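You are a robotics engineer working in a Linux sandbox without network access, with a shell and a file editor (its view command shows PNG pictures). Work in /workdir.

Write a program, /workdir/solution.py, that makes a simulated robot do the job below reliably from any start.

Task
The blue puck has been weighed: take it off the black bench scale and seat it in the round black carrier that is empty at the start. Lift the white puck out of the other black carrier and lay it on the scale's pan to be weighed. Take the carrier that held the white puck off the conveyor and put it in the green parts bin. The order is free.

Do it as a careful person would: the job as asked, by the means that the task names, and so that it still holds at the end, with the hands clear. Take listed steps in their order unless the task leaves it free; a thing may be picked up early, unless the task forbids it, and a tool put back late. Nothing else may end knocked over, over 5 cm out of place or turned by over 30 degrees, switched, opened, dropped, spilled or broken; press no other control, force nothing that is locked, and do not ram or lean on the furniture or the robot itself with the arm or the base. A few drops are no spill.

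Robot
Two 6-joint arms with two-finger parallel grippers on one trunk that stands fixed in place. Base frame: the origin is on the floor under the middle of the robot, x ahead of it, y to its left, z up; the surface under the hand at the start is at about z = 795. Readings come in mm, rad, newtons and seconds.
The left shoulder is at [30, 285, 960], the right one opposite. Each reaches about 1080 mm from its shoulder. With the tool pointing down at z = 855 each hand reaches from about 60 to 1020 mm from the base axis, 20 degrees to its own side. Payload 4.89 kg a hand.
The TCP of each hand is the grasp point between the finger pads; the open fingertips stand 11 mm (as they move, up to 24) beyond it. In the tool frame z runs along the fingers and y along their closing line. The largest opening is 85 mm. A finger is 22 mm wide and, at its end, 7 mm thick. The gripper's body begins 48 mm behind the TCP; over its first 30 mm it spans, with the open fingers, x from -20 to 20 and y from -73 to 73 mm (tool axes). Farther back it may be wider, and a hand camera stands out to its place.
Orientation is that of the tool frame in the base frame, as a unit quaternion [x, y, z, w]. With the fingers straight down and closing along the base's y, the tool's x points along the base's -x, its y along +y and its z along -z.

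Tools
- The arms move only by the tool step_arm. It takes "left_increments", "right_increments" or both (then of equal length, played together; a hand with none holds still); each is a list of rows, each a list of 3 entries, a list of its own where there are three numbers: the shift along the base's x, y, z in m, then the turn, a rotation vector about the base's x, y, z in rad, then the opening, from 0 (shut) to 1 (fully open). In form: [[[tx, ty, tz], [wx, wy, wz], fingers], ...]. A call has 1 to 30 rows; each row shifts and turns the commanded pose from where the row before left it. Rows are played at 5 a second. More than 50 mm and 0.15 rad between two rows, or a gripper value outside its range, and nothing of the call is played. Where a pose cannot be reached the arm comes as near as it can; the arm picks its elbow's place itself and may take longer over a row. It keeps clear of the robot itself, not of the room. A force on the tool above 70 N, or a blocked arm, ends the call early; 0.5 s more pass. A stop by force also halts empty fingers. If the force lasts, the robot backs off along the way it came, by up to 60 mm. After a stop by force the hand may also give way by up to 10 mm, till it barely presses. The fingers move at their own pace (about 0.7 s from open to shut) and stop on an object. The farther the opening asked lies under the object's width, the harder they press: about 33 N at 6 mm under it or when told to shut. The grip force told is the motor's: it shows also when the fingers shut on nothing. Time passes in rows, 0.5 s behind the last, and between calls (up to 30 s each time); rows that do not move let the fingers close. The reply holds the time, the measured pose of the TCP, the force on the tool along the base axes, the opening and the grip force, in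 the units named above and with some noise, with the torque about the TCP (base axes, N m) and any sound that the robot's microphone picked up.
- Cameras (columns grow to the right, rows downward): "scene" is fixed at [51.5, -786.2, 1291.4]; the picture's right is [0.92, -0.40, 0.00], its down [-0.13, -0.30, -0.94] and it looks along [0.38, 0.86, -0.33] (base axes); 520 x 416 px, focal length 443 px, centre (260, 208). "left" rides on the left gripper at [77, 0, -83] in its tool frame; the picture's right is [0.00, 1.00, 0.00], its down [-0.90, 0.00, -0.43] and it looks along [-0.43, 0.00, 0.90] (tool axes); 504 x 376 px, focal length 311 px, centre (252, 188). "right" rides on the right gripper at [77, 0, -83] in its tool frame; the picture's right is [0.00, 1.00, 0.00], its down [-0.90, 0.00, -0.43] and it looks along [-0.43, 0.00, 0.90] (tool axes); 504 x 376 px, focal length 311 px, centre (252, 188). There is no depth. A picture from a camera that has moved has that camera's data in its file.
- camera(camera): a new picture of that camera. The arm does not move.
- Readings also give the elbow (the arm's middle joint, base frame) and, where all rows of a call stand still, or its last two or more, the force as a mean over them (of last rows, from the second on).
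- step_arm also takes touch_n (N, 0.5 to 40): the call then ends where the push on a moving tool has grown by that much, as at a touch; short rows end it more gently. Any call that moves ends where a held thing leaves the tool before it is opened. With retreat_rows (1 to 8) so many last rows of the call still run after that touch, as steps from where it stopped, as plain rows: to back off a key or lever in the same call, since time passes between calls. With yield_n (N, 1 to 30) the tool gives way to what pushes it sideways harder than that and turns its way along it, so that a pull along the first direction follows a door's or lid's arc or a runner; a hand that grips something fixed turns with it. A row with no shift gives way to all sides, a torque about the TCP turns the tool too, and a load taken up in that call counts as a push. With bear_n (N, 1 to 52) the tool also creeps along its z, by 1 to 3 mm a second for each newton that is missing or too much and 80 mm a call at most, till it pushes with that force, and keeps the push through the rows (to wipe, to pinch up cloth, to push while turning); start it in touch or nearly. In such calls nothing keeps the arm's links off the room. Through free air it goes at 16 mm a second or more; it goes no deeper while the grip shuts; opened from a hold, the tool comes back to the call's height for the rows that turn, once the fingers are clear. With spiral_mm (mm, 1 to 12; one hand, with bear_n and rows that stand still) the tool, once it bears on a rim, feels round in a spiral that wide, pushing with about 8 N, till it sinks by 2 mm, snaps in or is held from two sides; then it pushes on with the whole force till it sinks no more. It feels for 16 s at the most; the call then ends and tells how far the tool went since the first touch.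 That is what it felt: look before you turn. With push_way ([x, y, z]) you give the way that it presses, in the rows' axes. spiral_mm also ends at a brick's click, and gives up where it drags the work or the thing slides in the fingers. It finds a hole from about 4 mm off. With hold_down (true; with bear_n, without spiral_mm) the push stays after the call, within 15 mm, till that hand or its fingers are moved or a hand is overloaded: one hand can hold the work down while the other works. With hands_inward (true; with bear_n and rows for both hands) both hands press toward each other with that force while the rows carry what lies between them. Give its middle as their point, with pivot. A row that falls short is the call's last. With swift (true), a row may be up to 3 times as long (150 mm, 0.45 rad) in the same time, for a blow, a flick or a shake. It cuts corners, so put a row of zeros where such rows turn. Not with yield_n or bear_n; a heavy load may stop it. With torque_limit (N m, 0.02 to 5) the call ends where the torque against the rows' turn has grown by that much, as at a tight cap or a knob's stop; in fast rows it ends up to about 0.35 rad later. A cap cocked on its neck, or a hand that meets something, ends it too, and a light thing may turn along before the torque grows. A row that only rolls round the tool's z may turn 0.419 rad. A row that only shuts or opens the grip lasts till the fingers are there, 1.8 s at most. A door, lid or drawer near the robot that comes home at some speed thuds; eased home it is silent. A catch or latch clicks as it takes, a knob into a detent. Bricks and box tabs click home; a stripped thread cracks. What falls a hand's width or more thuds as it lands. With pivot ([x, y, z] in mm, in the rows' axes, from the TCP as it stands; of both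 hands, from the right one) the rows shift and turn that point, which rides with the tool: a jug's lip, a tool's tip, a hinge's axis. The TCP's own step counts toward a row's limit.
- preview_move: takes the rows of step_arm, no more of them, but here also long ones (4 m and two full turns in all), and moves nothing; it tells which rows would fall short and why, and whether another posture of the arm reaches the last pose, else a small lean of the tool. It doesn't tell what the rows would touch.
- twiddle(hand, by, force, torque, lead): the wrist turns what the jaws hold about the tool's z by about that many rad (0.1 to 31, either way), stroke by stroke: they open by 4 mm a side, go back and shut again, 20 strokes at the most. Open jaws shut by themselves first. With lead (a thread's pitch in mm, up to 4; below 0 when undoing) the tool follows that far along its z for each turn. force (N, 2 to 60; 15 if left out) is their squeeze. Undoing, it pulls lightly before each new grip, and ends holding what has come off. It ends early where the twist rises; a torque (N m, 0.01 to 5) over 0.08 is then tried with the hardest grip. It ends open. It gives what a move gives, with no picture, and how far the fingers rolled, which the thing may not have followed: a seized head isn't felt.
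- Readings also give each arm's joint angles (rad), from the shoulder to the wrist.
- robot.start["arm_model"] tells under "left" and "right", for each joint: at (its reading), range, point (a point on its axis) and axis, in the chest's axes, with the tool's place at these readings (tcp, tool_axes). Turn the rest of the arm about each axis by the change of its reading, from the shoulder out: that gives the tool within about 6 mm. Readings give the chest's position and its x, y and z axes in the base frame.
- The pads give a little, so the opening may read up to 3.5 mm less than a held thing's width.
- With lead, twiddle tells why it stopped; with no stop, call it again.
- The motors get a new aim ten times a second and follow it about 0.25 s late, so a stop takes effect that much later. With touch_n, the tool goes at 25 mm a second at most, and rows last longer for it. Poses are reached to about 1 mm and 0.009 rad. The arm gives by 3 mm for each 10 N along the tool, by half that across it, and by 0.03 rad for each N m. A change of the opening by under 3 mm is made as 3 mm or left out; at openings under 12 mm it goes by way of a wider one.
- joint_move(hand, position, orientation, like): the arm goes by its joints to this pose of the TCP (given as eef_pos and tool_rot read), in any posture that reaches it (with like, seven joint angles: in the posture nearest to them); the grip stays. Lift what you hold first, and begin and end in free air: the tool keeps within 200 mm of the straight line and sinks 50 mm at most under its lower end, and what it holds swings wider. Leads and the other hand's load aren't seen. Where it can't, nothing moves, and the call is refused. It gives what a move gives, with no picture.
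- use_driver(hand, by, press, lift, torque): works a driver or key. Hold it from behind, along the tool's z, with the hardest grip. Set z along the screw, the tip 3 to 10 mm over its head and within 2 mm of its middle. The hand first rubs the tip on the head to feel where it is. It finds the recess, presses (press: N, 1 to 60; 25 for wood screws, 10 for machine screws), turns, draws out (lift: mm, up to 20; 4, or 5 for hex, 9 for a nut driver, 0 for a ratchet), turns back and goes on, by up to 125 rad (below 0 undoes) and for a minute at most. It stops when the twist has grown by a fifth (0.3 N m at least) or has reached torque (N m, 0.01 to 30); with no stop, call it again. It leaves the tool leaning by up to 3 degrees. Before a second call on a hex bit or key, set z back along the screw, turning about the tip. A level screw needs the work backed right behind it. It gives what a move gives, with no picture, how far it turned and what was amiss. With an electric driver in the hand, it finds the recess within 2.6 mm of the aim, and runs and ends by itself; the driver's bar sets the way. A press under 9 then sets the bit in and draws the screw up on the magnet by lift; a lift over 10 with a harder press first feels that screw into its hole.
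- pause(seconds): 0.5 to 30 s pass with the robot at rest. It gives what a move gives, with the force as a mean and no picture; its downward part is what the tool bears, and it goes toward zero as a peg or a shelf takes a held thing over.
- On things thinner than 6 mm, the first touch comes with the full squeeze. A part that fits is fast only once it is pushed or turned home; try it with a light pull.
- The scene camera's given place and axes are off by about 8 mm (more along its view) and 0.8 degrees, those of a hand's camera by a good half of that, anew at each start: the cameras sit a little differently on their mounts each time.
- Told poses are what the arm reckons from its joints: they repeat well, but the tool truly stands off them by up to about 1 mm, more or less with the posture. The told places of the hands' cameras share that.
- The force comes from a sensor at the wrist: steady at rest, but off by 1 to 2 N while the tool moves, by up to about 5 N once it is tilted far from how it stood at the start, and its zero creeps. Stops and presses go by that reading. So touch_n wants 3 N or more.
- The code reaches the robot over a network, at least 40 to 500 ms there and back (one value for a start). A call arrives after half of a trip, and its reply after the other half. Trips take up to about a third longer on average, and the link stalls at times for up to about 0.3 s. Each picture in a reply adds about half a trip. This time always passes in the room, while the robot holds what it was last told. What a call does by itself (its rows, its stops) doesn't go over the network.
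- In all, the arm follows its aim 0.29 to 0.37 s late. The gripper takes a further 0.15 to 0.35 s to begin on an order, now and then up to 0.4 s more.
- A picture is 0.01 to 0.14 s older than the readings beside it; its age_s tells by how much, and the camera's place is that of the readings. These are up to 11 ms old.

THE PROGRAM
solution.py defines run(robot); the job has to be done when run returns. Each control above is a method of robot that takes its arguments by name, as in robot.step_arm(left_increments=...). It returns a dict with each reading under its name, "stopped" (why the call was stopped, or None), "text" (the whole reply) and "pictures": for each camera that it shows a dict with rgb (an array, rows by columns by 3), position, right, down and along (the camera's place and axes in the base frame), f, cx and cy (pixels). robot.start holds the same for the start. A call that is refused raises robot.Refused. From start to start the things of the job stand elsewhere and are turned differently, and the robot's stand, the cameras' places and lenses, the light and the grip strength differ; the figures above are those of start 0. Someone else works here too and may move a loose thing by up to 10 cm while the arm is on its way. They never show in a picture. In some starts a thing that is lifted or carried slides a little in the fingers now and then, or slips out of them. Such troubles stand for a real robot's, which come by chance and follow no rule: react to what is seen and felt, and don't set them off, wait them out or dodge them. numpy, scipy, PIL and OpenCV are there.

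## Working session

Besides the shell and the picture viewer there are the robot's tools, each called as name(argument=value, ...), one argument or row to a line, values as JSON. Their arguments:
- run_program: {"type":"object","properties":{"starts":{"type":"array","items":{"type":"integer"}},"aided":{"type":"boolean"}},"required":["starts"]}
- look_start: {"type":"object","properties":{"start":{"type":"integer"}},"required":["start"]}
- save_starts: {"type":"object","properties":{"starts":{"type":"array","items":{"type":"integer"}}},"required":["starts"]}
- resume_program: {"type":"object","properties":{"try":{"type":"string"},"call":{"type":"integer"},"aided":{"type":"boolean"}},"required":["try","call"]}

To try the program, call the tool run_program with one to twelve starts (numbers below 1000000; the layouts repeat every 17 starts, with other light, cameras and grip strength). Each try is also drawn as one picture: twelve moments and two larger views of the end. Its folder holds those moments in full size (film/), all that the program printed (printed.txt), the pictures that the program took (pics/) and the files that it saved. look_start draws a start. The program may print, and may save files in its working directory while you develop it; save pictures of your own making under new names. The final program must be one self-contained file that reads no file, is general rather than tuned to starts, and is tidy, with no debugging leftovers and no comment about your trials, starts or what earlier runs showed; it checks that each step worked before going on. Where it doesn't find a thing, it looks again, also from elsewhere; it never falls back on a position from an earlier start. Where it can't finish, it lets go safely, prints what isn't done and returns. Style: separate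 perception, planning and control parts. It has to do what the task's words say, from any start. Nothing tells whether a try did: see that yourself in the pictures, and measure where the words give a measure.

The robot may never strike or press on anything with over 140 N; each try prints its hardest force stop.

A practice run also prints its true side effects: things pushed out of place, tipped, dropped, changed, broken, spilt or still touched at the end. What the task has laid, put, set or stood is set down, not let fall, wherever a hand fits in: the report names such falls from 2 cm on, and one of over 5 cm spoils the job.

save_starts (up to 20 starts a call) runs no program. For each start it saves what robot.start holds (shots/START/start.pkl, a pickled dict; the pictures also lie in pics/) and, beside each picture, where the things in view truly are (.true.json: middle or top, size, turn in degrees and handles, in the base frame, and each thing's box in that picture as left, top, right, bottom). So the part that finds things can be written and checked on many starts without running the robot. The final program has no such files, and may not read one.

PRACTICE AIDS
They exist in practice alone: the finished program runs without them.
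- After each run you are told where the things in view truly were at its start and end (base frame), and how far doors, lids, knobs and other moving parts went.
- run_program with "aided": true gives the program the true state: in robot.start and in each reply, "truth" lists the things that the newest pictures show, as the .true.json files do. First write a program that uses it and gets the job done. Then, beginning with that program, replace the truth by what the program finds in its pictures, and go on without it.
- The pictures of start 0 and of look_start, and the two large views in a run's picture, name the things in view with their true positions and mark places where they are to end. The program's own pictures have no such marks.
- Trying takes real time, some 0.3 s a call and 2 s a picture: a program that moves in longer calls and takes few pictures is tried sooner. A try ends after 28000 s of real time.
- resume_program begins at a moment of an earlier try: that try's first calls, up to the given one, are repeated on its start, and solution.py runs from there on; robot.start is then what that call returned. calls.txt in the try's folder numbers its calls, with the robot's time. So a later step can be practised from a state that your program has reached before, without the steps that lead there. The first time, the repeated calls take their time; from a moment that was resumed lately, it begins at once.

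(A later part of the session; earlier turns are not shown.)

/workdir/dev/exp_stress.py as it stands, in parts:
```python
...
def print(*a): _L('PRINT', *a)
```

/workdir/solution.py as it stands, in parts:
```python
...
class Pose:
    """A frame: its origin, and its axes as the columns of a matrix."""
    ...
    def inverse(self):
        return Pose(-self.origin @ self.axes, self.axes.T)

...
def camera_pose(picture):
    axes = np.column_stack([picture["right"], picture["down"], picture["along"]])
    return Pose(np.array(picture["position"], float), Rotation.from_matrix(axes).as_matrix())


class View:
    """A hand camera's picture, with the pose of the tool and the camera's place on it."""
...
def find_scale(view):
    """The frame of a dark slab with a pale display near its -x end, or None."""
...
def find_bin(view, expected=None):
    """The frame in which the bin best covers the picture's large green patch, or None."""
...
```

run_program(
  starts=[182,183,184,185,186,187,188,189,190,191,192,193],
)

```text
start 182: the program ran to its end; ended at 216 s after 158 calls; force stops 0; side effects: none; picture: runs/083_start182/film.png
truly, at the start (base frame, mm): puck middle [588.0, -135.0, 822.0], turned -90.0 degrees; carrier top [504.0, -365.0, 803.0], turned -120.0 degrees; puck middle [896.0, 114.0, 963.0], turned -90.0 degrees; bench scale pan top [588.0, -135.0, 813.0], turned -90.0 degrees; puck carrier middle [896.0, 114.0, 952.0], turned -90.0 degrees; start button middle [789.0, -355.0, 874.0], slid to -0.0 (shut 0.0, open 4.0); stop button middle [789.0, -417.0, 874.0], slid to -0.0 (shut 0.0, open 4.0); reset button middle [789.0, -479.0, 874.0], slid to -0.0 (shut 0.0, open 4.0); parts bin middle [428.0, 137.0, 857.0], turned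 -125.0 degrees; puck carrier middle [504.0, -365.0, 801.0], turned -120.0 degrees; jog button middle [789.0, -541.0, 874.0], slid to -0.0 (shut 0.0, open 4.0); direction switch middle [890.0, -370.0, 881.0], turned to -30.0 degrees (shut -30.0, open 30.0); camera hold switch middle [890.0, -465.0, 881.0], turned to -30.0 degrees (shut -30.0, open 30.0); bench scale tare button middle [484.0, -190.0, 814.0], slid to -0.0 (shut 0.0, open 2.0); read button middle [789.0, -603.0, 874.0], slid to -0.0 (shut 0.0, open 4.0); bench scale middle [570.0, -135.0, 804.0], turned -90.0 degrees
truly, at the end (base frame, mm): puck middle [504.0, -365.0, 812.0], turned -90.0 degrees; carrier top [504.0, -365.0, 803.0], turned -120.0 degrees; puck middle [588.0, -137.0, 822.0], turned -90.0 degrees; bench scale pan top [588.0, -135.0, 813.0], turned -90.0 degrees; puck carrier middle [419.0, 153.0, 805.0], turned -93.0 degrees; good bin top [428.0, 137.0, 799.0], turned -125.0 degrees; stop button middle [789.0, -417.0, 874.0], slid to -0.0 (shut 0.0, open 4.0); parts bin middle [428.0, 137.0, 857.0], turned -125.0 degrees; reset button middle [789.0, -479.0, 874.0], slid to -0.0 (shut 0.0, open 4.0); start button middle [789.0, -355.0, 874.0], slid to -0.0 (shut 0.0, open 4.0); puck carrier middle [504.0, -365.0, 801.0], turned -120.0 degrees
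truly, parts that move: start button slides from 0 (shut) to 4 (open) mm: -0 at the start, -0 to -0 on the way, -0 at the end; stop button slides from 0 (shut) to 4 (open) mm: -0 at the start, -0 to -0 on the way, -0 at the end; reset button slides from 0 (shut) to 4 (open) mm: -0 at the start, -0 to -0 on the way, -0 at the end; jog button slides from 0 (shut) to 4 (open) mm: -0 at the start, -0 to -0 on the way, -0 at the end; direction switch turns from -30 (shut) to 30 (open) degrees: -30 at the start, -30 to -30 on the way, -30 at the end; camera hold switch turns from -30 (shut) to 30 (open) degrees: -30 at the start, -30 to -30 on the way, -30 at the end; bench scale tare button slides from 0 (shut) to 2 (open) mm: -0 at the start, -0 to -0 on the way, -0 at the end; read button slides from 0 (shut) to 4 (open) mm: -0 at the start, -0 to -0 on the way, -0 at the end
All three steps are done.

start 183: the program ran to its end; ended at 228 s after 156 calls; force stops 0; side effects: none; picture: runs/083_start183/film.png
truly, at the start (base frame, mm): puck middle [588.0, -35.0, 822.0], turned -90.0 degrees; carrier top [640.0, -208.0, 803.0], turned -153.0 degrees; puck middle [896.0, 214.0, 963.0], turned -90.0 degrees; bench scale pan top [588.0, -35.0, 813.0], turned -90.0 degrees; puck carrier middle [896.0, 214.0, 952.0], turned -90.0 degrees; good bin top [500.0, 422.0, 799.0], turned -72.0 degrees; parts bin middle [500.0, 422.0, 857.0], turned -72.0 degrees; bench scale tare button middle [484.0, -90.0, 814.0], slid to -0.0 (shut 0.0, open 2.0)
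truly, at the end (base frame, mm): puck middle [640.0, -208.0, 812.0], turned -90.0 degrees; carrier top [640.0, -208.0, 803.0], turned -153.0 degrees; puck middle [589.0, -35.0, 822.0], turned -90.0 degrees; bench scale pan top [588.0, -35.0, 813.0], turned -90.0 degrees; puck carrier middle [510.0, 434.0, 805.0], turned -40.0 degrees; good bin top [500.0, 422.0, 799.0], turned -72.0 degrees; stop button middle [789.0, -317.0, 874.0], slid to -0.0 (shut 0.0, open 4.0); reset button middle [789.0, -379.0, 874.0], slid to -0.0 (shut 0.0, open 4.0); parts bin middle [500.0, 422.0, 857.0], turned -72.0 degrees; start button middle [789.0, -255.0, 874.0], slid to -0.0 (shut 0.0, open 4.0); puck carrier middle [640.0, -208.0, 801.0], turned -153.0 degrees
truly, parts that move: bench scale tare button slides from 0 (shut) to 2 (open) mm: -0 at the start, -0 to -0 on the way, -0 at the end; stop button slides from 0 (shut) to 4 (open) mm: -0 at the start, -0 to -0 on the way, -0 at the end; reset button slides from 0 (shut) to 4 (open) mm: -0 at the start, -0 to -0 on the way, -0 at the end; start button slides from 0 (shut) to 4 (open) mm: -0 at the start, -0 to -0 on the way, -0 at the end; direction switch turns from -30 (shut) to 30 (open) degrees: -30 at the start, -30 to -30 on the way, -30 at the end; camera hold switch turns from -30 (shut) to 30 (open) degrees: -30 at the start, -30 to -30 on the way, -30 at the end; speed dial turns from -60 (shut) to 60 (open) degrees: 0 at the start, 0 to 0 on the way, 0 at the end
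All three steps are done.

start 184: the program ran to its end; ended at 259 s after 157 calls; force stops 0; side effects: none; picture: runs/083_start184/film.png
truly, at the start (base frame, mm): puck middle [588.0, -85.0, 822.0], turned -90.0 degrees; carrier top [605.0, -278.0, 803.0], turned 99.0 degrees; puck middle [896.0, 164.0, 963.0], turned -90.0 degrees; bench scale pan top [588.0, -85.0, 813.0], turned -90.0 degrees; puck carrier middle [896.0, 164.0, 952.0], turned -90.0 degrees; good bin top [537.0, 370.0, 799.0], turned 21.0 degrees; bench scale tare button middle [484.0, -140.0, 814.0], slid to -0.0 (shut 0.0, open 2.0); bench scale middle [570.0, -85.0, 804.0], turned -90.0 degrees; parts bin middle [537.0, 370.0, 857.0], turned 21.0 degrees; puck carrier middle [605.0, -278.0, 801.0], turned 99.0 degrees; start button middle [789.0, -305.0, 874.0], slid to -0.0 (shut 0.0, open 4.0); stop button middle [789.0, -367.0, 874.0], slid to -0.0 (shut 0.0, open 4.0)
truly, at the end (base frame, mm): puck middle [605.0, -278.0, 812.0], turned -90.0 degrees; carrier top [605.0, -278.0, 803.0], turned 99.0 degrees; puck middle [590.0, -87.0, 822.0], turned -90.0 degrees; bench scale pan top [588.0, -85.0, 813.0], turned -90.0 degrees; puck carrier middle [551.0, 360.0, 805.0], turned -128.0 degrees; good bin top [537.0, 370.0, 799.0], turned 21.0 degrees; start button middle [789.0, -305.0, 874.0], slid to -0.0 (shut 0.0, open 4.0); parts bin middle [537.0, 370.0, 857.0], turned 21.0 degrees; puck carrier middle [605.0, -278.0, 801.0], turned 99.0 degrees
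truly, parts that move: bench scale tare button slides from 0 (shut) to 2 (open) mm: -0 at the start, -0 to -0 on the way, -0 at the end; start button slides from 0 (shut) to 4 (open) mm: -0 at the start, -0 to -0 on the way, -0 at the end; stop button slides from 0 (shut) to 4 (open) mm: -0 at the start, -0 to -0 on the way, -0 at the end; reset button slides from 0 (shut) to 4 (open) mm: -0 at the start, -0 to -0 on the way, -0 at the end; direction switch turns from -30 (shut) to 30 (open) degrees: -30 at the start, -30 to -30 on the way, -30 at the end; camera hold switch turns from -30 (shut) to 30 (open) degrees: -30 at the start, -30 to -30 on the way, -30 at the end; speed dial turns from -60 (shut) to 60 (open) degrees: 0 at the start, 0 to 0 on the way, 0 at the end; emergency stop knob slides from 0 (shut) to 8 (open) mm: 0 at the start, 0 to 0 on the way, 0 at the end
All three steps are done.

start 185: the program ran to its end; ended at 227 s after 159 calls; force stops 0; side effects: none; picture: runs/083_start185/film.png
truly, at the start (base frame, mm): puck middle [588.0, -135.0, 822.0], turned -90.0 degrees; carrier top [370.0, -190.0, 803.0], turned -78.0 degrees; puck middle [896.0, 114.0, 963.0], turned -90.0 degrees; bench scale pan top [588.0, -135.0, 813.0], turned -90.0 degrees; puck carrier middle [896.0, 114.0, 952.0], turned -90.0 degrees; good bin top [414.0, 150.0, 799.0], turned 107.0 degrees; parts bin middle [414.0, 150.0, 857.0], turned 107.0 degrees; bench scale tare button middle [484.0, -190.0, 814.0], slid to -0.0 (shut 0.0, open 2.0); puck carrier middle [370.0, -190.0, 801.0], turned -78.0 degrees; bench scale middle [570.0, -135.0, 804.0], turned -90.0 degrees; start button middle [789.0, -355.0, 874.0], slid to -0.0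 (shut 0.0, open 4.0); stop button middle [789.0, -417.0, 874.0], slid to -0.0 (shut 0.0, open 4.0)
truly, at the end (base frame, mm): puck middle [369.0, -190.0, 812.0], turned -90.0 degrees; carrier top [370.0, -190.0, 803.0], turned -78.0 degrees; puck middle [587.0, -138.0, 822.0], turned -85.0 degrees; bench scale pan top [588.0, -135.0, 813.0], turned -90.0 degrees; puck carrier middle [415.0, 146.0, 805.0], turned -104.0 degrees; good bin top [414.0, 150.0, 799.0], turned 107.0 degrees; stop button middle [789.0, -417.0, 874.0], slid to -0.0 (shut 0.0, open 4.0); parts bin middle [414.0, 150.0, 857.0], turned 107.0 degrees; start button middle [789.0, -355.0, 874.0], slid to -0.0 (shut 0.0, open 4.0)
truly, parts that move: bench scale tare button slides from 0 (shut) to 2 (open) mm: -0 at the start, -0 to -0 on the way, -0 at the end; start button slides from 0 (shut) to 4 (open) mm: -0 at the start, -0 to -0 on the way, -0 at the end; stop button slides from 0 (shut) to 4 (open) mm: -0 at the start, -0 to -0 on the way, -0 at the end; direction switch turns from -30 (shut) to 30 (open) degrees: -30 at the start, -30 to -30 on the way, -30 at the end; reset button slides from 0 (shut) to 4 (open) mm: -0 at the start, -0 to -0 on the way, -0 at the end
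All three steps are done.

start 186: the program ran to its end; ended at 192 s after 157 calls; force stops 0; side effects: none; picture: runs/083_start186/film.png
truly, at the start (base frame, mm): puck middle [488.0, -135.0, 822.0], turned -90.0 degrees; carrier top [423.0, -389.0, 803.0], turned 54.0 degrees; puck middle [796.0, 114.0, 963.0], turned -90.0 degrees; bench scale pan top [488.0, -135.0, 813.0], turned -90.0 degrees; puck carrier middle [796.0, 114.0, 952.0], turned -90.0 degrees; parts bin middle [304.0, 110.0, 857.0], turned -143.0 degrees; start button middle [689.0, -355.0, 874.0], slid to -0.0 (shut 0.0, open 4.0)
truly, at the end (base frame, mm): puck middle [422.0, -389.0, 812.0], turned -89.0 degrees; carrier top [423.0, -389.0, 803.0], turned 54.0 degrees; puck middle [486.0, -137.0, 822.0], turned -90.0 degrees; bench scale pan top [488.0, -135.0, 813.0], turned -90.0 degrees; puck carrier middle [291.0, 139.0, 805.0], turned -111.0 degrees; good bin top [304.0, 110.0, 799.0], turned -143.0 degrees; stop button middle [689.0, -417.0, 874.0], slid to -0.0 (shut 0.0, open 4.0); reset button middle [689.0, -479.0, 874.0], slid to -0.0 (shut 0.0, open 4.0); start button middle [689.0, -355.0, 874.0], slid to -0.0 (shut 0.0, open 4.0); jog button middle [689.0, -541.0, 874.0], slid to -0.0 (shut 0.0, open 4.0); puck carrier middle [423.0, -389.0, 801.0], turned 54.0 degrees; parts bin middle [304.0, 110.0, 857.0], turned -143.0 degrees
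truly, parts that move: start button slides from 0 (shut) to 4 (open) mm: -0 at the start, -0 to -0 on the way, -0 at the end; bench scale tare button slides from 0 (shut) to 2 (open) mm: -0 at the start, -0 to -0 on the way, -0 at the end; stop button slides from 0 (shut) to 4 (open) mm: -0 at the start, -0 to -0 on the way, -0 at the end; reset button slides from 0 (shut) to 4 (open) mm: -0 at the start, -0 to -0 on the way, -0 at the end; jog button slides from 0 (shut) to 4 (open) mm: -0 at the start, -0 to -0 on the way, -0 at the end; read button slides from 0 (shut) to 4 (open) mm: -0 at the start, -0 to -0 on the way, -0 at the end; direction switch turns from -30 (shut) to 30 (open) degrees: -30 at the start, -30 to -30 on the way, -30 at the end; camera hold switch turns from -30 (shut) to 30 (open) degrees: -30 at the start, -30 to -30 on the way, -30 at the end
All three steps are done.

start 187: the program ran to its end; ended at 194 s after 153 calls; force stops 0; side effects: none; picture: runs/083_start187/film.png
truly, at the start (base frame, mm): puck middle [488.0, -135.0, 822.0], turned -90.0 degrees; carrier top [266.0, -159.0, 803.0], turned 57.0 degrees; puck middle [796.0, 114.0, 963.0], turned -90.0 degrees; bench scale pan top [488.0, -135.0, 813.0], turned -90.0 degrees; puck carrier middle [796.0, 114.0, 952.0], turned -90.0 degrees; parts bin middle [332.0, 181.0, 857.0], turned -175.0 degrees; start button middle [689.0, -355.0, 874.0], slid to -0.0 (shut 0.0, open 4.0); bench scale middle [470.0, -135.0, 804.0], turned -90.0 degrees; bench scale tare button middle [384.0, -190.0, 814.0], slid to -0.0 (shut 0.0, open 2.0); stop button middle [689.0, -417.0, 874.0], slid to -0.0 (shut 0.0, open 4.0); direction switch middle [790.0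, -370.0, 881.0], turned to -30.0 degrees (shut -30.0, open 30.0); reset button middle [689.0, -479.0, 874.0], slid to -0.0 (shut 0.0, open 4.0)
truly, at the end (base frame, mm): puck middle [265.0, -158.0, 812.0], turned -90.0 degrees; carrier top [266.0, -159.0, 803.0], turned 57.0 degrees; puck middle [489.0, -129.0, 822.0], turned -90.0 degrees; bench scale pan top [488.0, -135.0, 813.0], turned -90.0 degrees; puck carrier middle [339.0, 211.0, 805.0], turned -25.0 degrees; good bin top [332.0, 181.0, 799.0], turned -175.0 degrees; parts bin middle [332.0, 181.0, 857.0], turned -175.0 degrees; start button middle [689.0, -355.0, 874.0], slid to -0.0 (shut 0.0, open 4.0)
truly, parts that move: start button slides from 0 (shut) to 4 (open) mm: -0 at the start, -0 to -0 on the way, -0 at the end; bench scale tare button slides from 0 (shut) to 2 (open) mm: -0 at the start, -0 to -0 on the way, -0 at the end; stop button slides from 0 (shut) to 4 (open) mm: -0 at the start, -0 to -0 on the way, -0 at the end; direction switch turns from -30 (shut) to 30 (open) degrees: -30 at the start, -30 to -30 on the way, -30 at the end; reset button slides from 0 (shut) to 4 (open) mm: -0 at the start, -0 to -0 on the way, -0 at the end; jog button slides from 0 (shut) to 4 (open) mm: -0 at the start, -0 to -0 on the way, -0 at the end; read button slides from 0 (shut) to 4 (open) mm: -0 at the start, -0 to -0 on the way, -0 at the end
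All three steps are done.

start 188: the program ran to its end; ended at 473 s after 316 calls; force stops 0; side effects: none; picture: runs/083_start188/film.png
truly, at the start (base frame, mm): puck middle [538.0, -35.0, 822.0], turned -90.0 degrees; carrier top [451.0, -211.0, 803.0], turned -15.0 degrees; puck middle [846.0, 214.0, 963.0], turned -90.0 degrees; bench scale pan top [538.0, -35.0, 813.0], turned -90.0 degrees; puck carrier middle [846.0, 214.0, 952.0], turned -90.0 degrees; good bin top [486.0, 321.0, 799.0], turned -37.0 degrees; bench scale tare button middle [434.0, -90.0, 814.0], slid to -0.0 (shut 0.0, open 2.0); parts bin middle [486.0, 321.0, 857.0], turned -37.0 degrees; puck carrier middle [451.0, -211.0, 801.0], turned -15.0 degrees; bench scale middle [520.0, -35.0, 804.0], turned -90.0 degrees
truly, at the end (base frame, mm): puck middle [451.0, -211.0, 812.0], turned -94.0 degrees; carrier top [451.0, -211.0, 803.0], turned -15.0 degrees; puck middle [537.0, -34.0, 822.0], turned -86.0 degrees; bench scale pan top [538.0, -35.0, 813.0], turned -90.0 degrees; puck carrier middle [489.0, 320.0, 805.0], turned 19.0 degrees; good bin top [482.0, 324.0, 799.0], turned -36.0 degrees; parts bin middle [482.0, 324.0, 857.0], turned -36.0 degrees; stop button middle [739.0, -317.0, 874.0], slid to -0.0 (shut 0.0, open 4.0); reset button middle [739.0, -379.0, 874.0], slid to -0.0 (shut 0.0, open 4.0); start button middle [739.0, -255.0, 874.0], slid to -0.0 (shut 0.0, open 4.0); jog button middle [739.0, -441.0, 874.0], slid to -0.0 (shut 0.0, open 4.0); read button middle [739.0, -503.0, 874.0], slid to -0.0 (shut 0.0, open 4.0); puck carrier middle [451.0, -211.0, 801.0], turned -15.0 degrees
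truly, parts that move: bench scale tare button slides from 0 (shut) to 2 (open) mm: -0 at the start, -0 to -0 on the way, -0 at the end; stop button slides from 0 (shut) to 4 (open) mm: -0 at the start, -0 to -0 on the way, -0 at the end; reset button slides from 0 (shut) to 4 (open) mm: -0 at the start, -0 to -0 on the way, -0 at the end; start button slides from 0 (shut) to 4 (open) mm: -0 at the start, -0 to -0 on the way, -0 at the end; jog button slides from 0 (shut) to 4 (open) mm: -0 at the start, -0 to -0 on the way, -0 at the end; read button slides from 0 (shut) to 4 (open) mm: -0 at the start, -0 to -0 on the way, -0 at the end; direction switch turns from -30 (shut) to 30 (open) degrees: -30 at the start, -30 to -30 on the way, -30 at the end; camera hold switch turns from -30 (shut) to 30 (open) degrees: -30 at the start, -30 to -30 on the way, -30 at the end
Setback: the white puck slipped out of the fingers.
Setback: the conveyor's carrier slipped out of the fingers.
Setback: the fingers met something on their way down to the conveyor's carrier.
Setback: the conveyor's carrier slipped out of the fingers.
Setback: the fingers met something on their way down to the conveyor's carrier.
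All three steps are done.

start 189: the program ran to its end; ended at 178 s after 153 calls; force stops 0; side effects: none; picture: runs/083_start189/film.png
truly, at the start (base frame, mm): puck middle [538.0, -135.0, 822.0], turned -90.0 degrees; carrier top [617.0, -356.0, 803.0], turned 138.0 degrees; puck middle [846.0, 114.0, 963.0], turned -90.0 degrees; bench scale pan top [538.0, -135.0, 813.0], turned -90.0 degrees; puck carrier middle [846.0, 114.0, 952.0], turned -90.0 degrees; good bin top [435.0, 261.0, 799.0], turned 18.0 degrees; parts bin middle [435.0, 261.0, 857.0], turned 18.0 degrees; bench scale tare button middle [434.0, -190.0, 814.0], slid to -0.0 (shut 0.0, open 2.0); bench scale middle [520.0, -135.0, 804.0], turned -90.0 degrees; start button middle [739.0, -355.0, 874.0], slid to -0.0 (shut 0.0, open 4.0); puck carrier middle [617.0, -356.0, 801.0], turned 138.0 degrees
truly, at the end (base frame, mm): puck middle [616.0, -357.0, 812.0], turned -93.0 degrees; carrier top [617.0, -356.0, 803.0], turned 138.0 degrees; puck middle [536.0, -138.0, 822.0], turned -93.0 degrees; bench scale pan top [538.0, -135.0, 813.0], turned -90.0 degrees; puck carrier middle [446.0, 251.0, 805.0], turned -130.0 degrees; good bin top [435.0, 261.0, 799.0], turned 18.0 degrees; parts bin middle [435.0, 261.0, 857.0], turned 18.0 degrees; start button middle [739.0, -355.0, 874.0], slid to -0.0 (shut 0.0, open 4.0); puck carrier middle [617.0, -356.0, 801.0], turned 138.0 degrees
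truly, parts that move: bench scale tare button slides from 0 (shut) to 2 (open) mm: -0 at the start, -0 to -0 on the way, -0 at the end; start button slides from 0 (shut) to 4 (open) mm: -0 at the start, -0 to -0 on the way, -0 at the end; stop button slides from 0 (shut) to 4 (open) mm: -0 at the start, -0 to -0 on the way, -0 at the end; read button slides from 0 (shut) to 4 (open) mm: -0 at the start, -0 to -0 on the way, -0 at the end; direction switch turns from -30 (shut) to 30 (open) degrees: -30 at the start, -30 to -30 on the way, -30 at the end; camera hold switch turns from -30 (shut) to 30 (open) degrees: -30 at the start, -30 to -30 on the way, -30 at the end; speed dial turns from -60 (shut) to 60 (open) degrees: 0 at the start, 0 to 0 on the way, 0 at the end; emergency stop knob slides from 0 (shut) to 8 (open) mm: 0 at the start, 0 to 0 on the way, 0 at the end
All three steps are done.

start 190: the program ran to its end; ended at 201 s after 152 calls; force stops 0; side effects: none; picture: runs/083_start190/film.png
truly, at the start (base frame, mm): puck middle [538.0, -85.0, 822.0], turned -90.0 degrees; carrier top [483.0, -320.0, 803.0], turned -7.0 degrees; puck middle [846.0, 164.0, 963.0], turned -90.0 degrees; bench scale pan top [538.0, -85.0, 813.0], turned -90.0 degrees; puck carrier middle [846.0, 164.0, 952.0], turned -90.0 degrees; good bin top [488.0, 154.0, 799.0], turned -163.0 degrees; parts bin middle [488.0, 154.0, 857.0], turned -163.0 degrees; bench scale tare button middle [434.0, -140.0, 814.0], slid to -0.0 (shut 0.0, open 2.0); start button middle [739.0, -305.0, 874.0], slid to -0.0 (shut 0.0, open 4.0); bench scale middle [520.0, -85.0, 804.0], turned -90.0 degrees; puck carrier middle [483.0, -320.0, 801.0], turned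 -7.0 degrees; stop button middle [739.0, -367.0, 874.0], slid to -0.0 (shut 0.0, open 4.0)
truly, at the end (base frame, mm): puck middle [482.0, -320.0, 812.0], turned -90.0 degrees; carrier top [483.0, -320.0, 803.0], turned -7.0 degrees; puck middle [535.0, -86.0, 822.0], turned -94.0 degrees; bench scale pan top [538.0, -85.0, 813.0], turned -90.0 degrees; puck carrier middle [504.0, 129.0, 805.0], turned -132.0 degrees; good bin top [488.0, 154.0, 799.0], turned -163.0 degrees; parts bin middle [488.0, 154.0, 857.0], turned -163.0 degrees; stop button middle [739.0, -367.0, 874.0], slid to -0.0 (shut 0.0, open 4.0); reset button middle [739.0, -429.0, 874.0], slid to -0.0 (shut 0.0, open 4.0); start button middle [739.0, -305.0, 874.0], slid to -0.0 (shut 0.0, open 4.0); puck carrier middle [483.0, -320.0, 801.0], turned -7.0 degrees
truly, parts that move: bench scale tare button slides from 0 (shut) to 2 (open) mm: -0 at the start, -0 to -0 on the way, -0 at the end; start button slides from 0 (shut) to 4 (open) mm: -0 at the start, -0 to -0 on the way, -0 at the end; stop button slides from 0 (shut) to 4 (open) mm: -0 at the start, -0 to -0 on the way, -0 at the end; reset button slides from 0 (shut) to 4 (open) mm: -0 at the start, -0 to -0 on the way, -0 at the end; direction switch turns from -30 (shut) to 30 (open) degrees: -30 at the start, -30 to -30 on the way, -30 at the end; camera hold switch turns from -30 (shut) to 30 (open) degrees: -30 at the start, -30 to -30 on the way, -30 at the end; zero button slides from 0 (shut) to 4 (open) mm: -0 at the start, -0 to -0 on the way, -0 at the end
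All three steps are done.

start 191: the program ran to its end; ended at 185 s after 153 calls; force stops 0; side effects: none; picture: runs/083_start191/film.png
truly, at the start (base frame, mm): puck middle [538.0, -35.0, 822.0], turned -90.0 degrees; carrier top [428.0, -229.0, 803.0], turned 11.0 degrees; puck middle [846.0, 214.0, 963.0], turned -90.0 degrees; bench scale pan top [538.0, -35.0, 813.0], turned -90.0 degrees; puck carrier middle [846.0, 214.0, 952.0], turned -90.0 degrees; good bin top [465.0, 367.0, 799.0], turned 145.0 degrees; parts bin middle [465.0, 367.0, 857.0], turned 145.0 degrees; start button middle [739.0, -255.0, 874.0], slid to -0.0 (shut 0.0, open 4.0); stop button middle [739.0, -317.0, 874.0], slid to -0.0 (shut 0.0, open 4.0); puck carrier middle [428.0, -229.0, 801.0], turned 11.0 degrees; bench scale tare button middle [434.0, -90.0, 814.0], slid to -0.0 (shut 0.0, open 2.0); bench scale middle [520.0, -35.0, 804.0], turned -90.0 degrees; reset button middle [739.0, -379.0, 874.0], slid to -0.0 (shut 0.0, open 4.0); direction switch middle [840.0, -270.0, 881.0], turned to -30.0 degrees (shut -30.0, open 30.0)
truly, at the end (base frame, mm): puck middle [428.0, -229.0, 812.0], turned -90.0 degrees; carrier top [428.0, -229.0, 803.0], turned 11.0 degrees; puck middle [540.0, -33.0, 822.0], turned -94.0 degrees; bench scale pan top [538.0, -35.0, 813.0], turned -90.0 degrees; puck carrier middle [482.0, 377.0, 805.0], turned 177.0 degrees; good bin top [465.0, 367.0, 799.0], turned 145.0 degrees; parts bin middle [465.0, 367.0, 857.0], turned 145.0 degrees; stop button middle [739.0, -317.0, 874.0], slid to -0.0 (shut 0.0, open 4.0); reset button middle [739.0, -379.0, 874.0], slid to -0.0 (shut 0.0, open 4.0); start button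 middle [739.0, -255.0, 874.0], slid to -0.0 (shut 0.0, open 4.0); jog button middle [739.0, -441.0, 874.0], slid to -0.0 (shut 0.0, open 4.0); puck carrier middle [428.0, -229.0, 801.0], turned 11.0 degrees; read button middle [739.0, -503.0, 874.0], slid to -0.0 (shut 0.0, open 4.0)
truly, parts that move: start button slides from 0 (shut) to 4 (open) mm: -0 at the start, -0 to -0 on the way, -0 at the end; stop button slides from 0 (shut) to 4 (open) mm: -0 at the start, -0 to -0 on the way, -0 at the end; bench scale tare button slides from 0 (shut) to 2 (open) mm: -0 at the start, -0 to -0 on the way, -0 at the end; reset button slides from 0 (shut) to 4 (open) mm: -0 at the start, -0 to -0 on the way, -0 at the end; direction switch turns from -30 (shut) to 30 (open) degrees: -30 at the start, -30 to -30 on the way, -30 at the end; jog button slides from 0 (shut) to 4 (open) mm: -0 at the start, -0 to -0 on the way, -0 at the end; read button slides from 0 (shut) to 4 (open) mm: -0 at the start, -0 to -0 on the way, -0 at the end; camera hold switch turns from -30 (shut) to 30 (open) degrees: -30 at the start, -30 to -30 on the way, -30 at the end
All three steps are done.

start 192: the program ran to its end; ended at 193 s after 156 calls; force stops 0; side effects: none; picture: runs/083_start192/film.png
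truly, at the start (base frame, mm): puck middle [588.0, -85.0, 822.0], turned -90.0 degrees; carrier top [688.0, -290.0, 803.0], turned 123.0 degrees; puck middle [896.0, 164.0, 963.0], turned -90.0 degrees; bench scale pan top [588.0, -85.0, 813.0], turned -90.0 degrees; puck carrier middle [896.0, 164.0, 952.0], turned -90.0 degrees; good bin top [485.0, 375.0, 799.0], turned -174.0 degrees; parts bin middle [485.0, 375.0, 857.0], turned -174.0 degrees; bench scale tare button middle [484.0, -140.0, 814.0], slid to -0.0 (shut 0.0, open 2.0)
truly, at the end (base frame, mm): puck middle [687.0, -290.0, 812.0], turned -90.0 degrees; carrier top [688.0, -290.0, 803.0], turned 123.0 degrees; puck middle [586.0, -82.0, 822.0], turned -90.0 degrees; bench scale pan top [588.0, -85.0, 813.0], turned -90.0 degrees; puck carrier middle [498.0, 350.0, 805.0], turned -143.0 degrees; good bin top [485.0, 375.0, 799.0], turned -174.0 degrees; stop button middle [789.0, -367.0, 874.0], slid to -0.0 (shut 0.0, open 4.0); start button middle [789.0, -305.0, 874.0], slid to -0.0 (shut 0.0, open 4.0); parts bin middle [485.0, 375.0, 857.0], turned -174.0 degrees; puck carrier middle [688.0, -290.0, 801.0], turned 123.0 degrees
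truly, parts that move: bench scale tare button slides from 0 (shut) to 2 (open) mm: -0 at the start, -0 to -0 on the way, -0 at the end; stop button slides from 0 (shut) to 4 (open) mm: -0 at the start, -0 to -0 on the way, -0 at the end; reset button slides from 0 (shut) to 4 (open) mm: -0 at the start, -0 to -0 on the way, -0 at the end; start button slides from 0 (shut) to 4 (open) mm: -0 at the start, -0 to -0 on the way, -0 at the end; direction switch turns from -30 (shut) to 30 (open) degrees: -30 at the start, -30 to -30 on the way, -30 at the end; camera hold switch turns from -30 (shut) to 30 (open) degrees: -30 at the start, -30 to -30 on the way, -30 at the end; speed dial turns from -60 (shut) to 60 (open) degrees: 0 at the start, 0 to 0 on the way, 0 at the end
All three steps are done.

start 193: the program ran to its end; ended at 352 s after 248 calls; force stops 0; side effects: none; picture: runs/083_start193/film.png
truly, at the start (base frame, mm): puck middle [588.0, -85.0, 822.0], turned -90.0 degrees; carrier top [606.0, -272.0, 803.0], turned -81.0 degrees; puck middle [896.0, 164.0, 963.0], turned -90.0 degrees; bench scale pan top [588.0, -85.0, 813.0], turned -90.0 degrees; puck carrier middle [896.0, 164.0, 952.0], turned -90.0 degrees; good bin top [487.0, 167.0, 799.0], turned 57.0 degrees; puck carrier middle [606.0, -272.0, 801.0], turned -81.0 degrees; start button middle [789.0, -305.0, 874.0], slid to -0.0 (shut 0.0, open 4.0); bench scale tare button middle [484.0, -140.0, 814.0], slid to -0.0 (shut 0.0, open 2.0); bench scale middle [570.0, -85.0, 804.0], turned -90.0 degrees; stop button middle [789.0, -367.0, 874.0], slid to -0.0 (shut 0.0, open 4.0); parts bin middle [487.0, 167.0, 857.0], turned 57.0 degrees; reset button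 middle [789.0, -429.0, 874.0], slid to -0.0 (shut 0.0, open 4.0); direction switch middle [890.0, -320.0, 881.0], turned to -30.0 degrees (shut -30.0, open 30.0); jog button middle [789.0, -491.0, 874.0], slid to -0.0 (shut 0.0, open 4.0)
truly, at the end (base frame, mm): puck middle [606.0, -273.0, 812.0], turned -95.0 degrees; carrier top [606.0, -274.0, 803.0], turned -81.0 degrees; puck middle [590.0, -82.0, 822.0], turned -93.0 degrees; bench scale pan top [587.0, -74.0, 813.0], turned -87.0 degrees; puck carrier middle [487.0, 172.0, 805.0], turned -64.0 degrees; good bin top [487.0, 167.0, 799.0], turned 57.0 degrees; parts bin middle [487.0, 167.0, 857.0], turned 57.0 degrees; start button middle [789.0, -305.0, 874.0], slid to -0.0 (shut 0.0, open 4.0); puck carrier middle [606.0, -274.0, 801.0], turned -81.0 degrees
truly, parts that move: start button slides from 0 (shut) to 4 (open) mm: -0 at the start, -0 to -0 on the way, -0 at the end; bench scale tare button slides from 0 (shut) to 2 (open) mm: -0 at the start, -0 to -0 on the way, -0 at the end; stop button slides from 0 (shut) to 4 (open) mm: -0 at the start, -0 to -0 on the way, -0 at the end; reset button slides from 0 (shut) to 4 (open) mm: -0 at the start, -0 to -0 on the way, -0 at the end; direction switch turns from -30 (shut) to 30 (open) degrees: -30 at the start, -30 to -30 on the way, -30 at the end; jog button slides from 0 (shut) to 4 (open) mm: -0 at the start, -0 to -0 on the way, -0 at the end; zero button slides from 0 (shut) to 4 (open) mm: -0 at the start, -0 to -0 on the way, -0 at the end
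Setback: the blue puck slipped out of the fingers.
Setback: the conveyor's carrier slipped out of the fingers.
Setback: the conveyor's carrier slipped out of the fingers.
Setback: the conveyor's carrier slipped out of the fingers.
All three steps are done.
```

```bash
cd /workdir; ls runs/083_start193/pics | grep png | tr '\n' ' '; echo; ls runs/083_start193/film; ls runs/083_start188/pics | grep png | tr '\n' ' '; cat runs/083_start193/pics/$(ls runs/083_start193/pics | grep json | sed -n 8p)
```

```text
000_left.png 000_right.png 000_scene.png 004_right.png 012_left.png 017_left.png 023_left.png 029_left.png 036_right.png 041_right.png 045_right.png 062_right.png 066_right.png 071_right.png 076_right.png 086_right.png 097_right.png 101_right.png 110_left.png 115_left.png 126_right.png 128_left.png 136_left.png 141_left.png 146_left.png 152_left.png 169_left.png 173_left.png 177_left.png 183_left.png 196_left.png 201_left.png 206_left.png 219_left.png 224_left.png 229_left.png 239_left.png 248_left.png 252_left.png 259_right.png 263_right.png 270_left.png 274_left.png 278_left.png 282_left.png 
00_0s.png
01_17s.png
02_43s.png
03_60s.png
04_78s.png
05_105s.png
06_129s.png
07_167s.png
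08_196s.png
09_234s.png
10_300s.png
11_352s.png
000_left.png 000_right.png 000_scene.png 004_right.png 011_left.png 016_left.png 022_left.png 028_left.png 035_right.png 040_right.png 044_right.png 054_right.png 065_right.png 069_right.png 077_left.png 082_left.png 097_left.png 102_left.png 112_right.png 114_left.png 122_left.png 127_left.png 132_left.png 138_left.png 155_left.png 159_left.png 165_left.png 174_left.png 178_left.png 182_left.png 196_left.png 202_left.png 217_left.png 221_left.png 226_left.png 231_left.png 240_left.png 244_left.png 264_left.png 282_left.png 287_left.png 299_left.png 304_left.png 314_left.png 323_left.png 327_left.png 333_right.png 337_right.png 344_left.png 348_left.png 352_left.png 356_left.png {"position": [760.7, 164.9, 1229.8], "right": [-0.0042, 1.0, -0.0011], "down": [0.7934, 0.004, 0.6086], "along": [0.6086, 0.0017, -0.7934], "f": 311.1, "cx": 252.0, "cy": 188.0, "age_s": 0.033}
```

View /workdir/runs/083_start193/film.png

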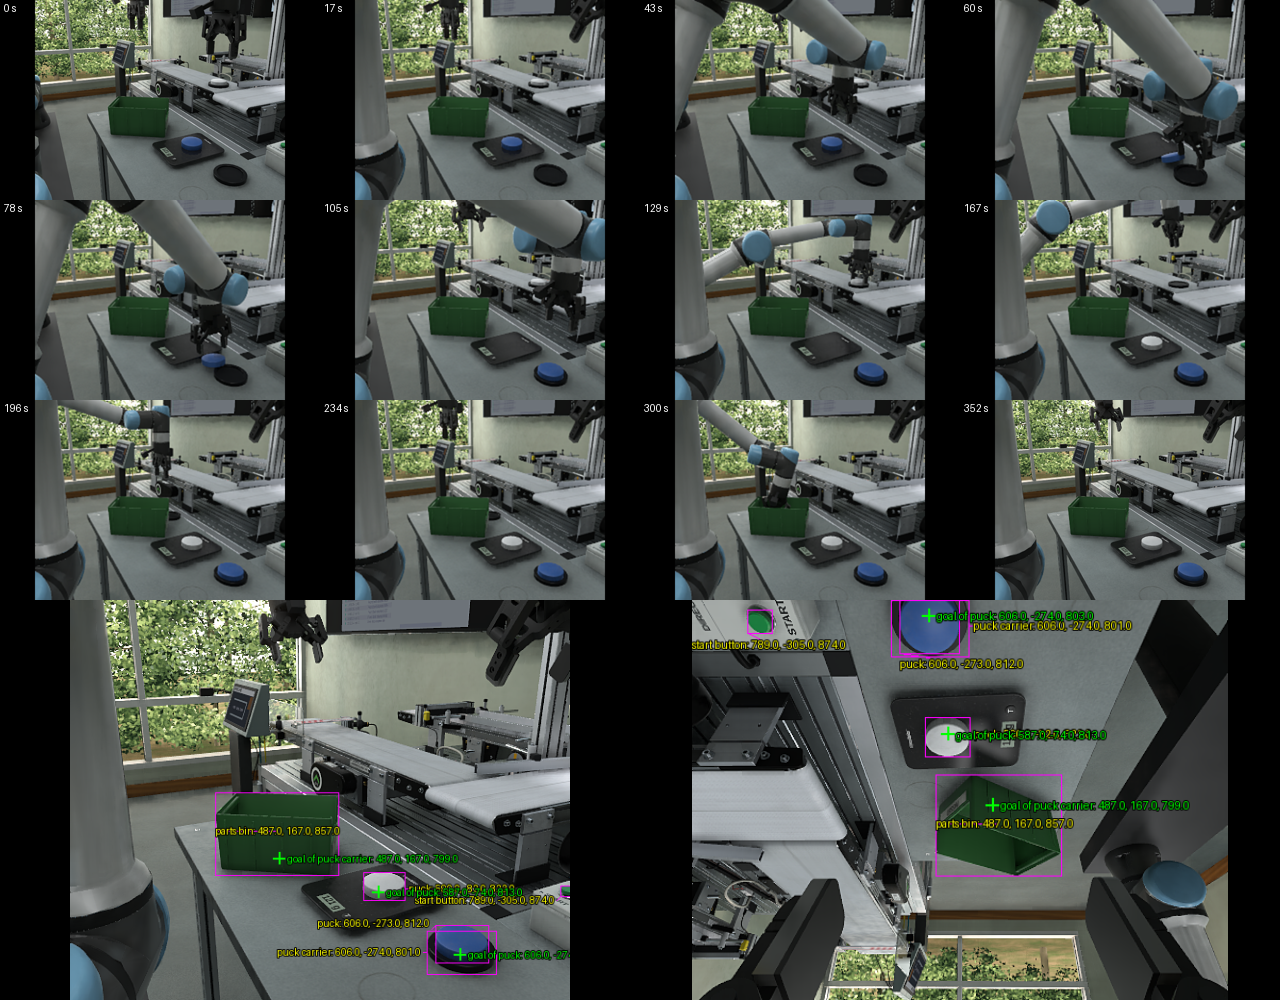

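```bash
cd /workdir; cat > dev/t38.py <<'EOF'
import sys, json, glob, numpy as np
sys.path.insert(0, '/workdir')
from solution import *
from PIL import Image
def load(p):
    d = json.load(open(p.replace('.png', '.json'))); d['rgb'] = np.array(Image.open(p).convert('RGB'))
    cam = camera_pose(d)
    mount = Pose(np.array([77., 0, -83]), np.column_stack([[0, 1, 0], [-0.9, 0, -0.435], [-0.435, 0, 0.9]]))
    return View(d, cam @ mount.inverse(), mount, 85)
run_, what = sys.argv[1], sys.argv[2]
for p in sorted(glob.glob(f'/workdir/runs/{run_}/pics/*t.png')):
    v = load(p); f = find_scale(v) if what == 'scale' else find_bin(v)
    if f is not None: print(p[-13:], np.round(f.origin[:2]), round(np.degrees(f.yaw), 1), 'cam z', round(v.camera.origin[2]))
EOF
python3 dev/t38.py 083_start193 scale; python3 - <<'EOF'
from PIL import Image
ns=['041_right','045_right','062_right','066_right','071_right','076_right']
ims=[Image.open(f'/workdir/runs/083_start193/pics/{n}.png').convert('RGB').resize((420,313)) for n in ns]
M=Image.new('RGB',(1260,626))
for i,m in enumerate(ims): M.paste(m,(420*(i%3),313*(i//3)))
M.save('/workdir/dev/z.png')
EOF
```

```text
/000_left.png [566. -87.] 0.9 cam z 1308
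004_right.png [577. -78.] 0.2 cam z 1259
/017_left.png [567. -85.] 0.9 cam z 1276
126_right.png [564. -65.] 3.1 cam z 1256
/141_left.png [563. -74.] 3.2 cam z 1185
/177_left.png [565. -75.] 3.6 cam z 1275
/201_left.png [565. -75.] 3.5 cam z 1275
/224_left.png [565. -75.] 3.6 cam z 1275
/252_left.png [565. -75.] 3.6 cam z 1276
/274_left.png [563. -74.] 3.2 cam z 1184
/282_left.png [565. -74.] 3.6 cam z 1275
```

View /workdir/dev/z.png

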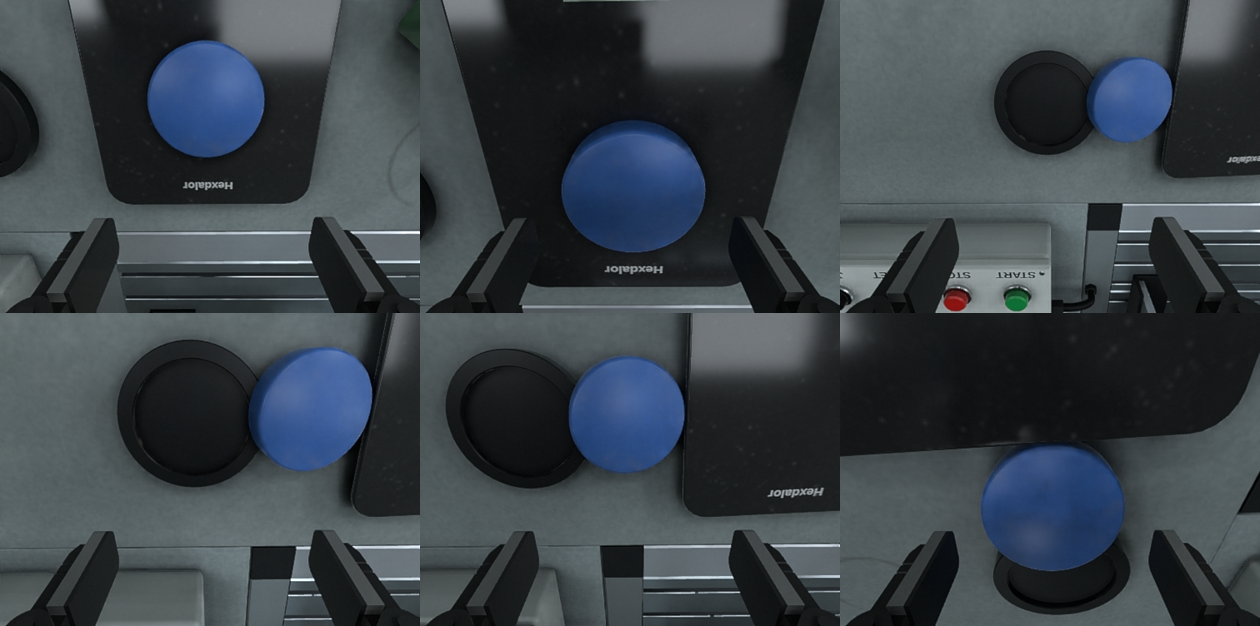

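```bash
cd /workdir; python3 dev/t38.py 083_start188 bin | cut -c1-60; cmp solution.py runs/083_start193/solution.py && cmp solution.py runs/082_start170/solution.py && echo "same file as tested"; grep -n "^import\|^from\|print(" solution.py; grep -c "slipped" runs/08[23]_*/printed.txt | grep -v ":0"
```

```text
/000_left.png [486. 320.] -126.9 cam z 1336
/011_left.png [492. 325.] -128.7 cam z 1259
/016_left.png [487. 321.] -127.5 cam z 1270
/097_left.png [425. 248.] 53.6 cam z 1094
/155_left.png [470. 398.] 137.6 cam z 1087
/159_left.png [488. 320.] -127.4 cam z 1269
/174_left.png [472. 392.] -40.2 cam z 1087
/178_left.png [488. 320.] -127.0 cam z 1270
/217_left.png [479. 324.] -126.1 cam z 1087
/226_left.png [483. 323.] -126.2 cam z 1269
/244_left.png [484. 323.] -126.1 cam z 1269
/264_left.png [466. 399.] 143.0 cam z 1088
/282_left.png [482. 342.] -122.5 cam z 1088
/323_left.png [481. 325.] -126.5 cam z 1100
/327_left.png [484. 323.] -126.6 cam z 1269
/352_left.png [481. 325.] -126.3 cam z 1088
/356_left.png [484. 323.] -125.9 cam z 1270
same file as tested
6:from dataclasses import dataclass, replace
7:from functools import cached_property, lru_cache, partial
8:from itertools import combinations, islice, product
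9:from typing import Callable
11:import cv2
12:import numpy as np
13:from scipy.optimize import minimize
14:from scipy.sparse.csgraph import dijkstra
15:from scipy.spatial.transform import Rotation
1765:        print(f"Setback: {setback}.")
1780:                print(f"Setback: {trouble}.")
1901:    print("Not done: " + "; ".join(undone) + "." if undone else "All three steps are done.")
runs/082_start173/printed.txt:3
runs/082_start175/printed.txt:2
runs/082_start176/printed.txt:1
runs/082_start177/printed.txt:2
runs/082_start180/printed.txt:4
runs/083_start188/printed.txt:3
runs/083_start193/printed.txt:4
```

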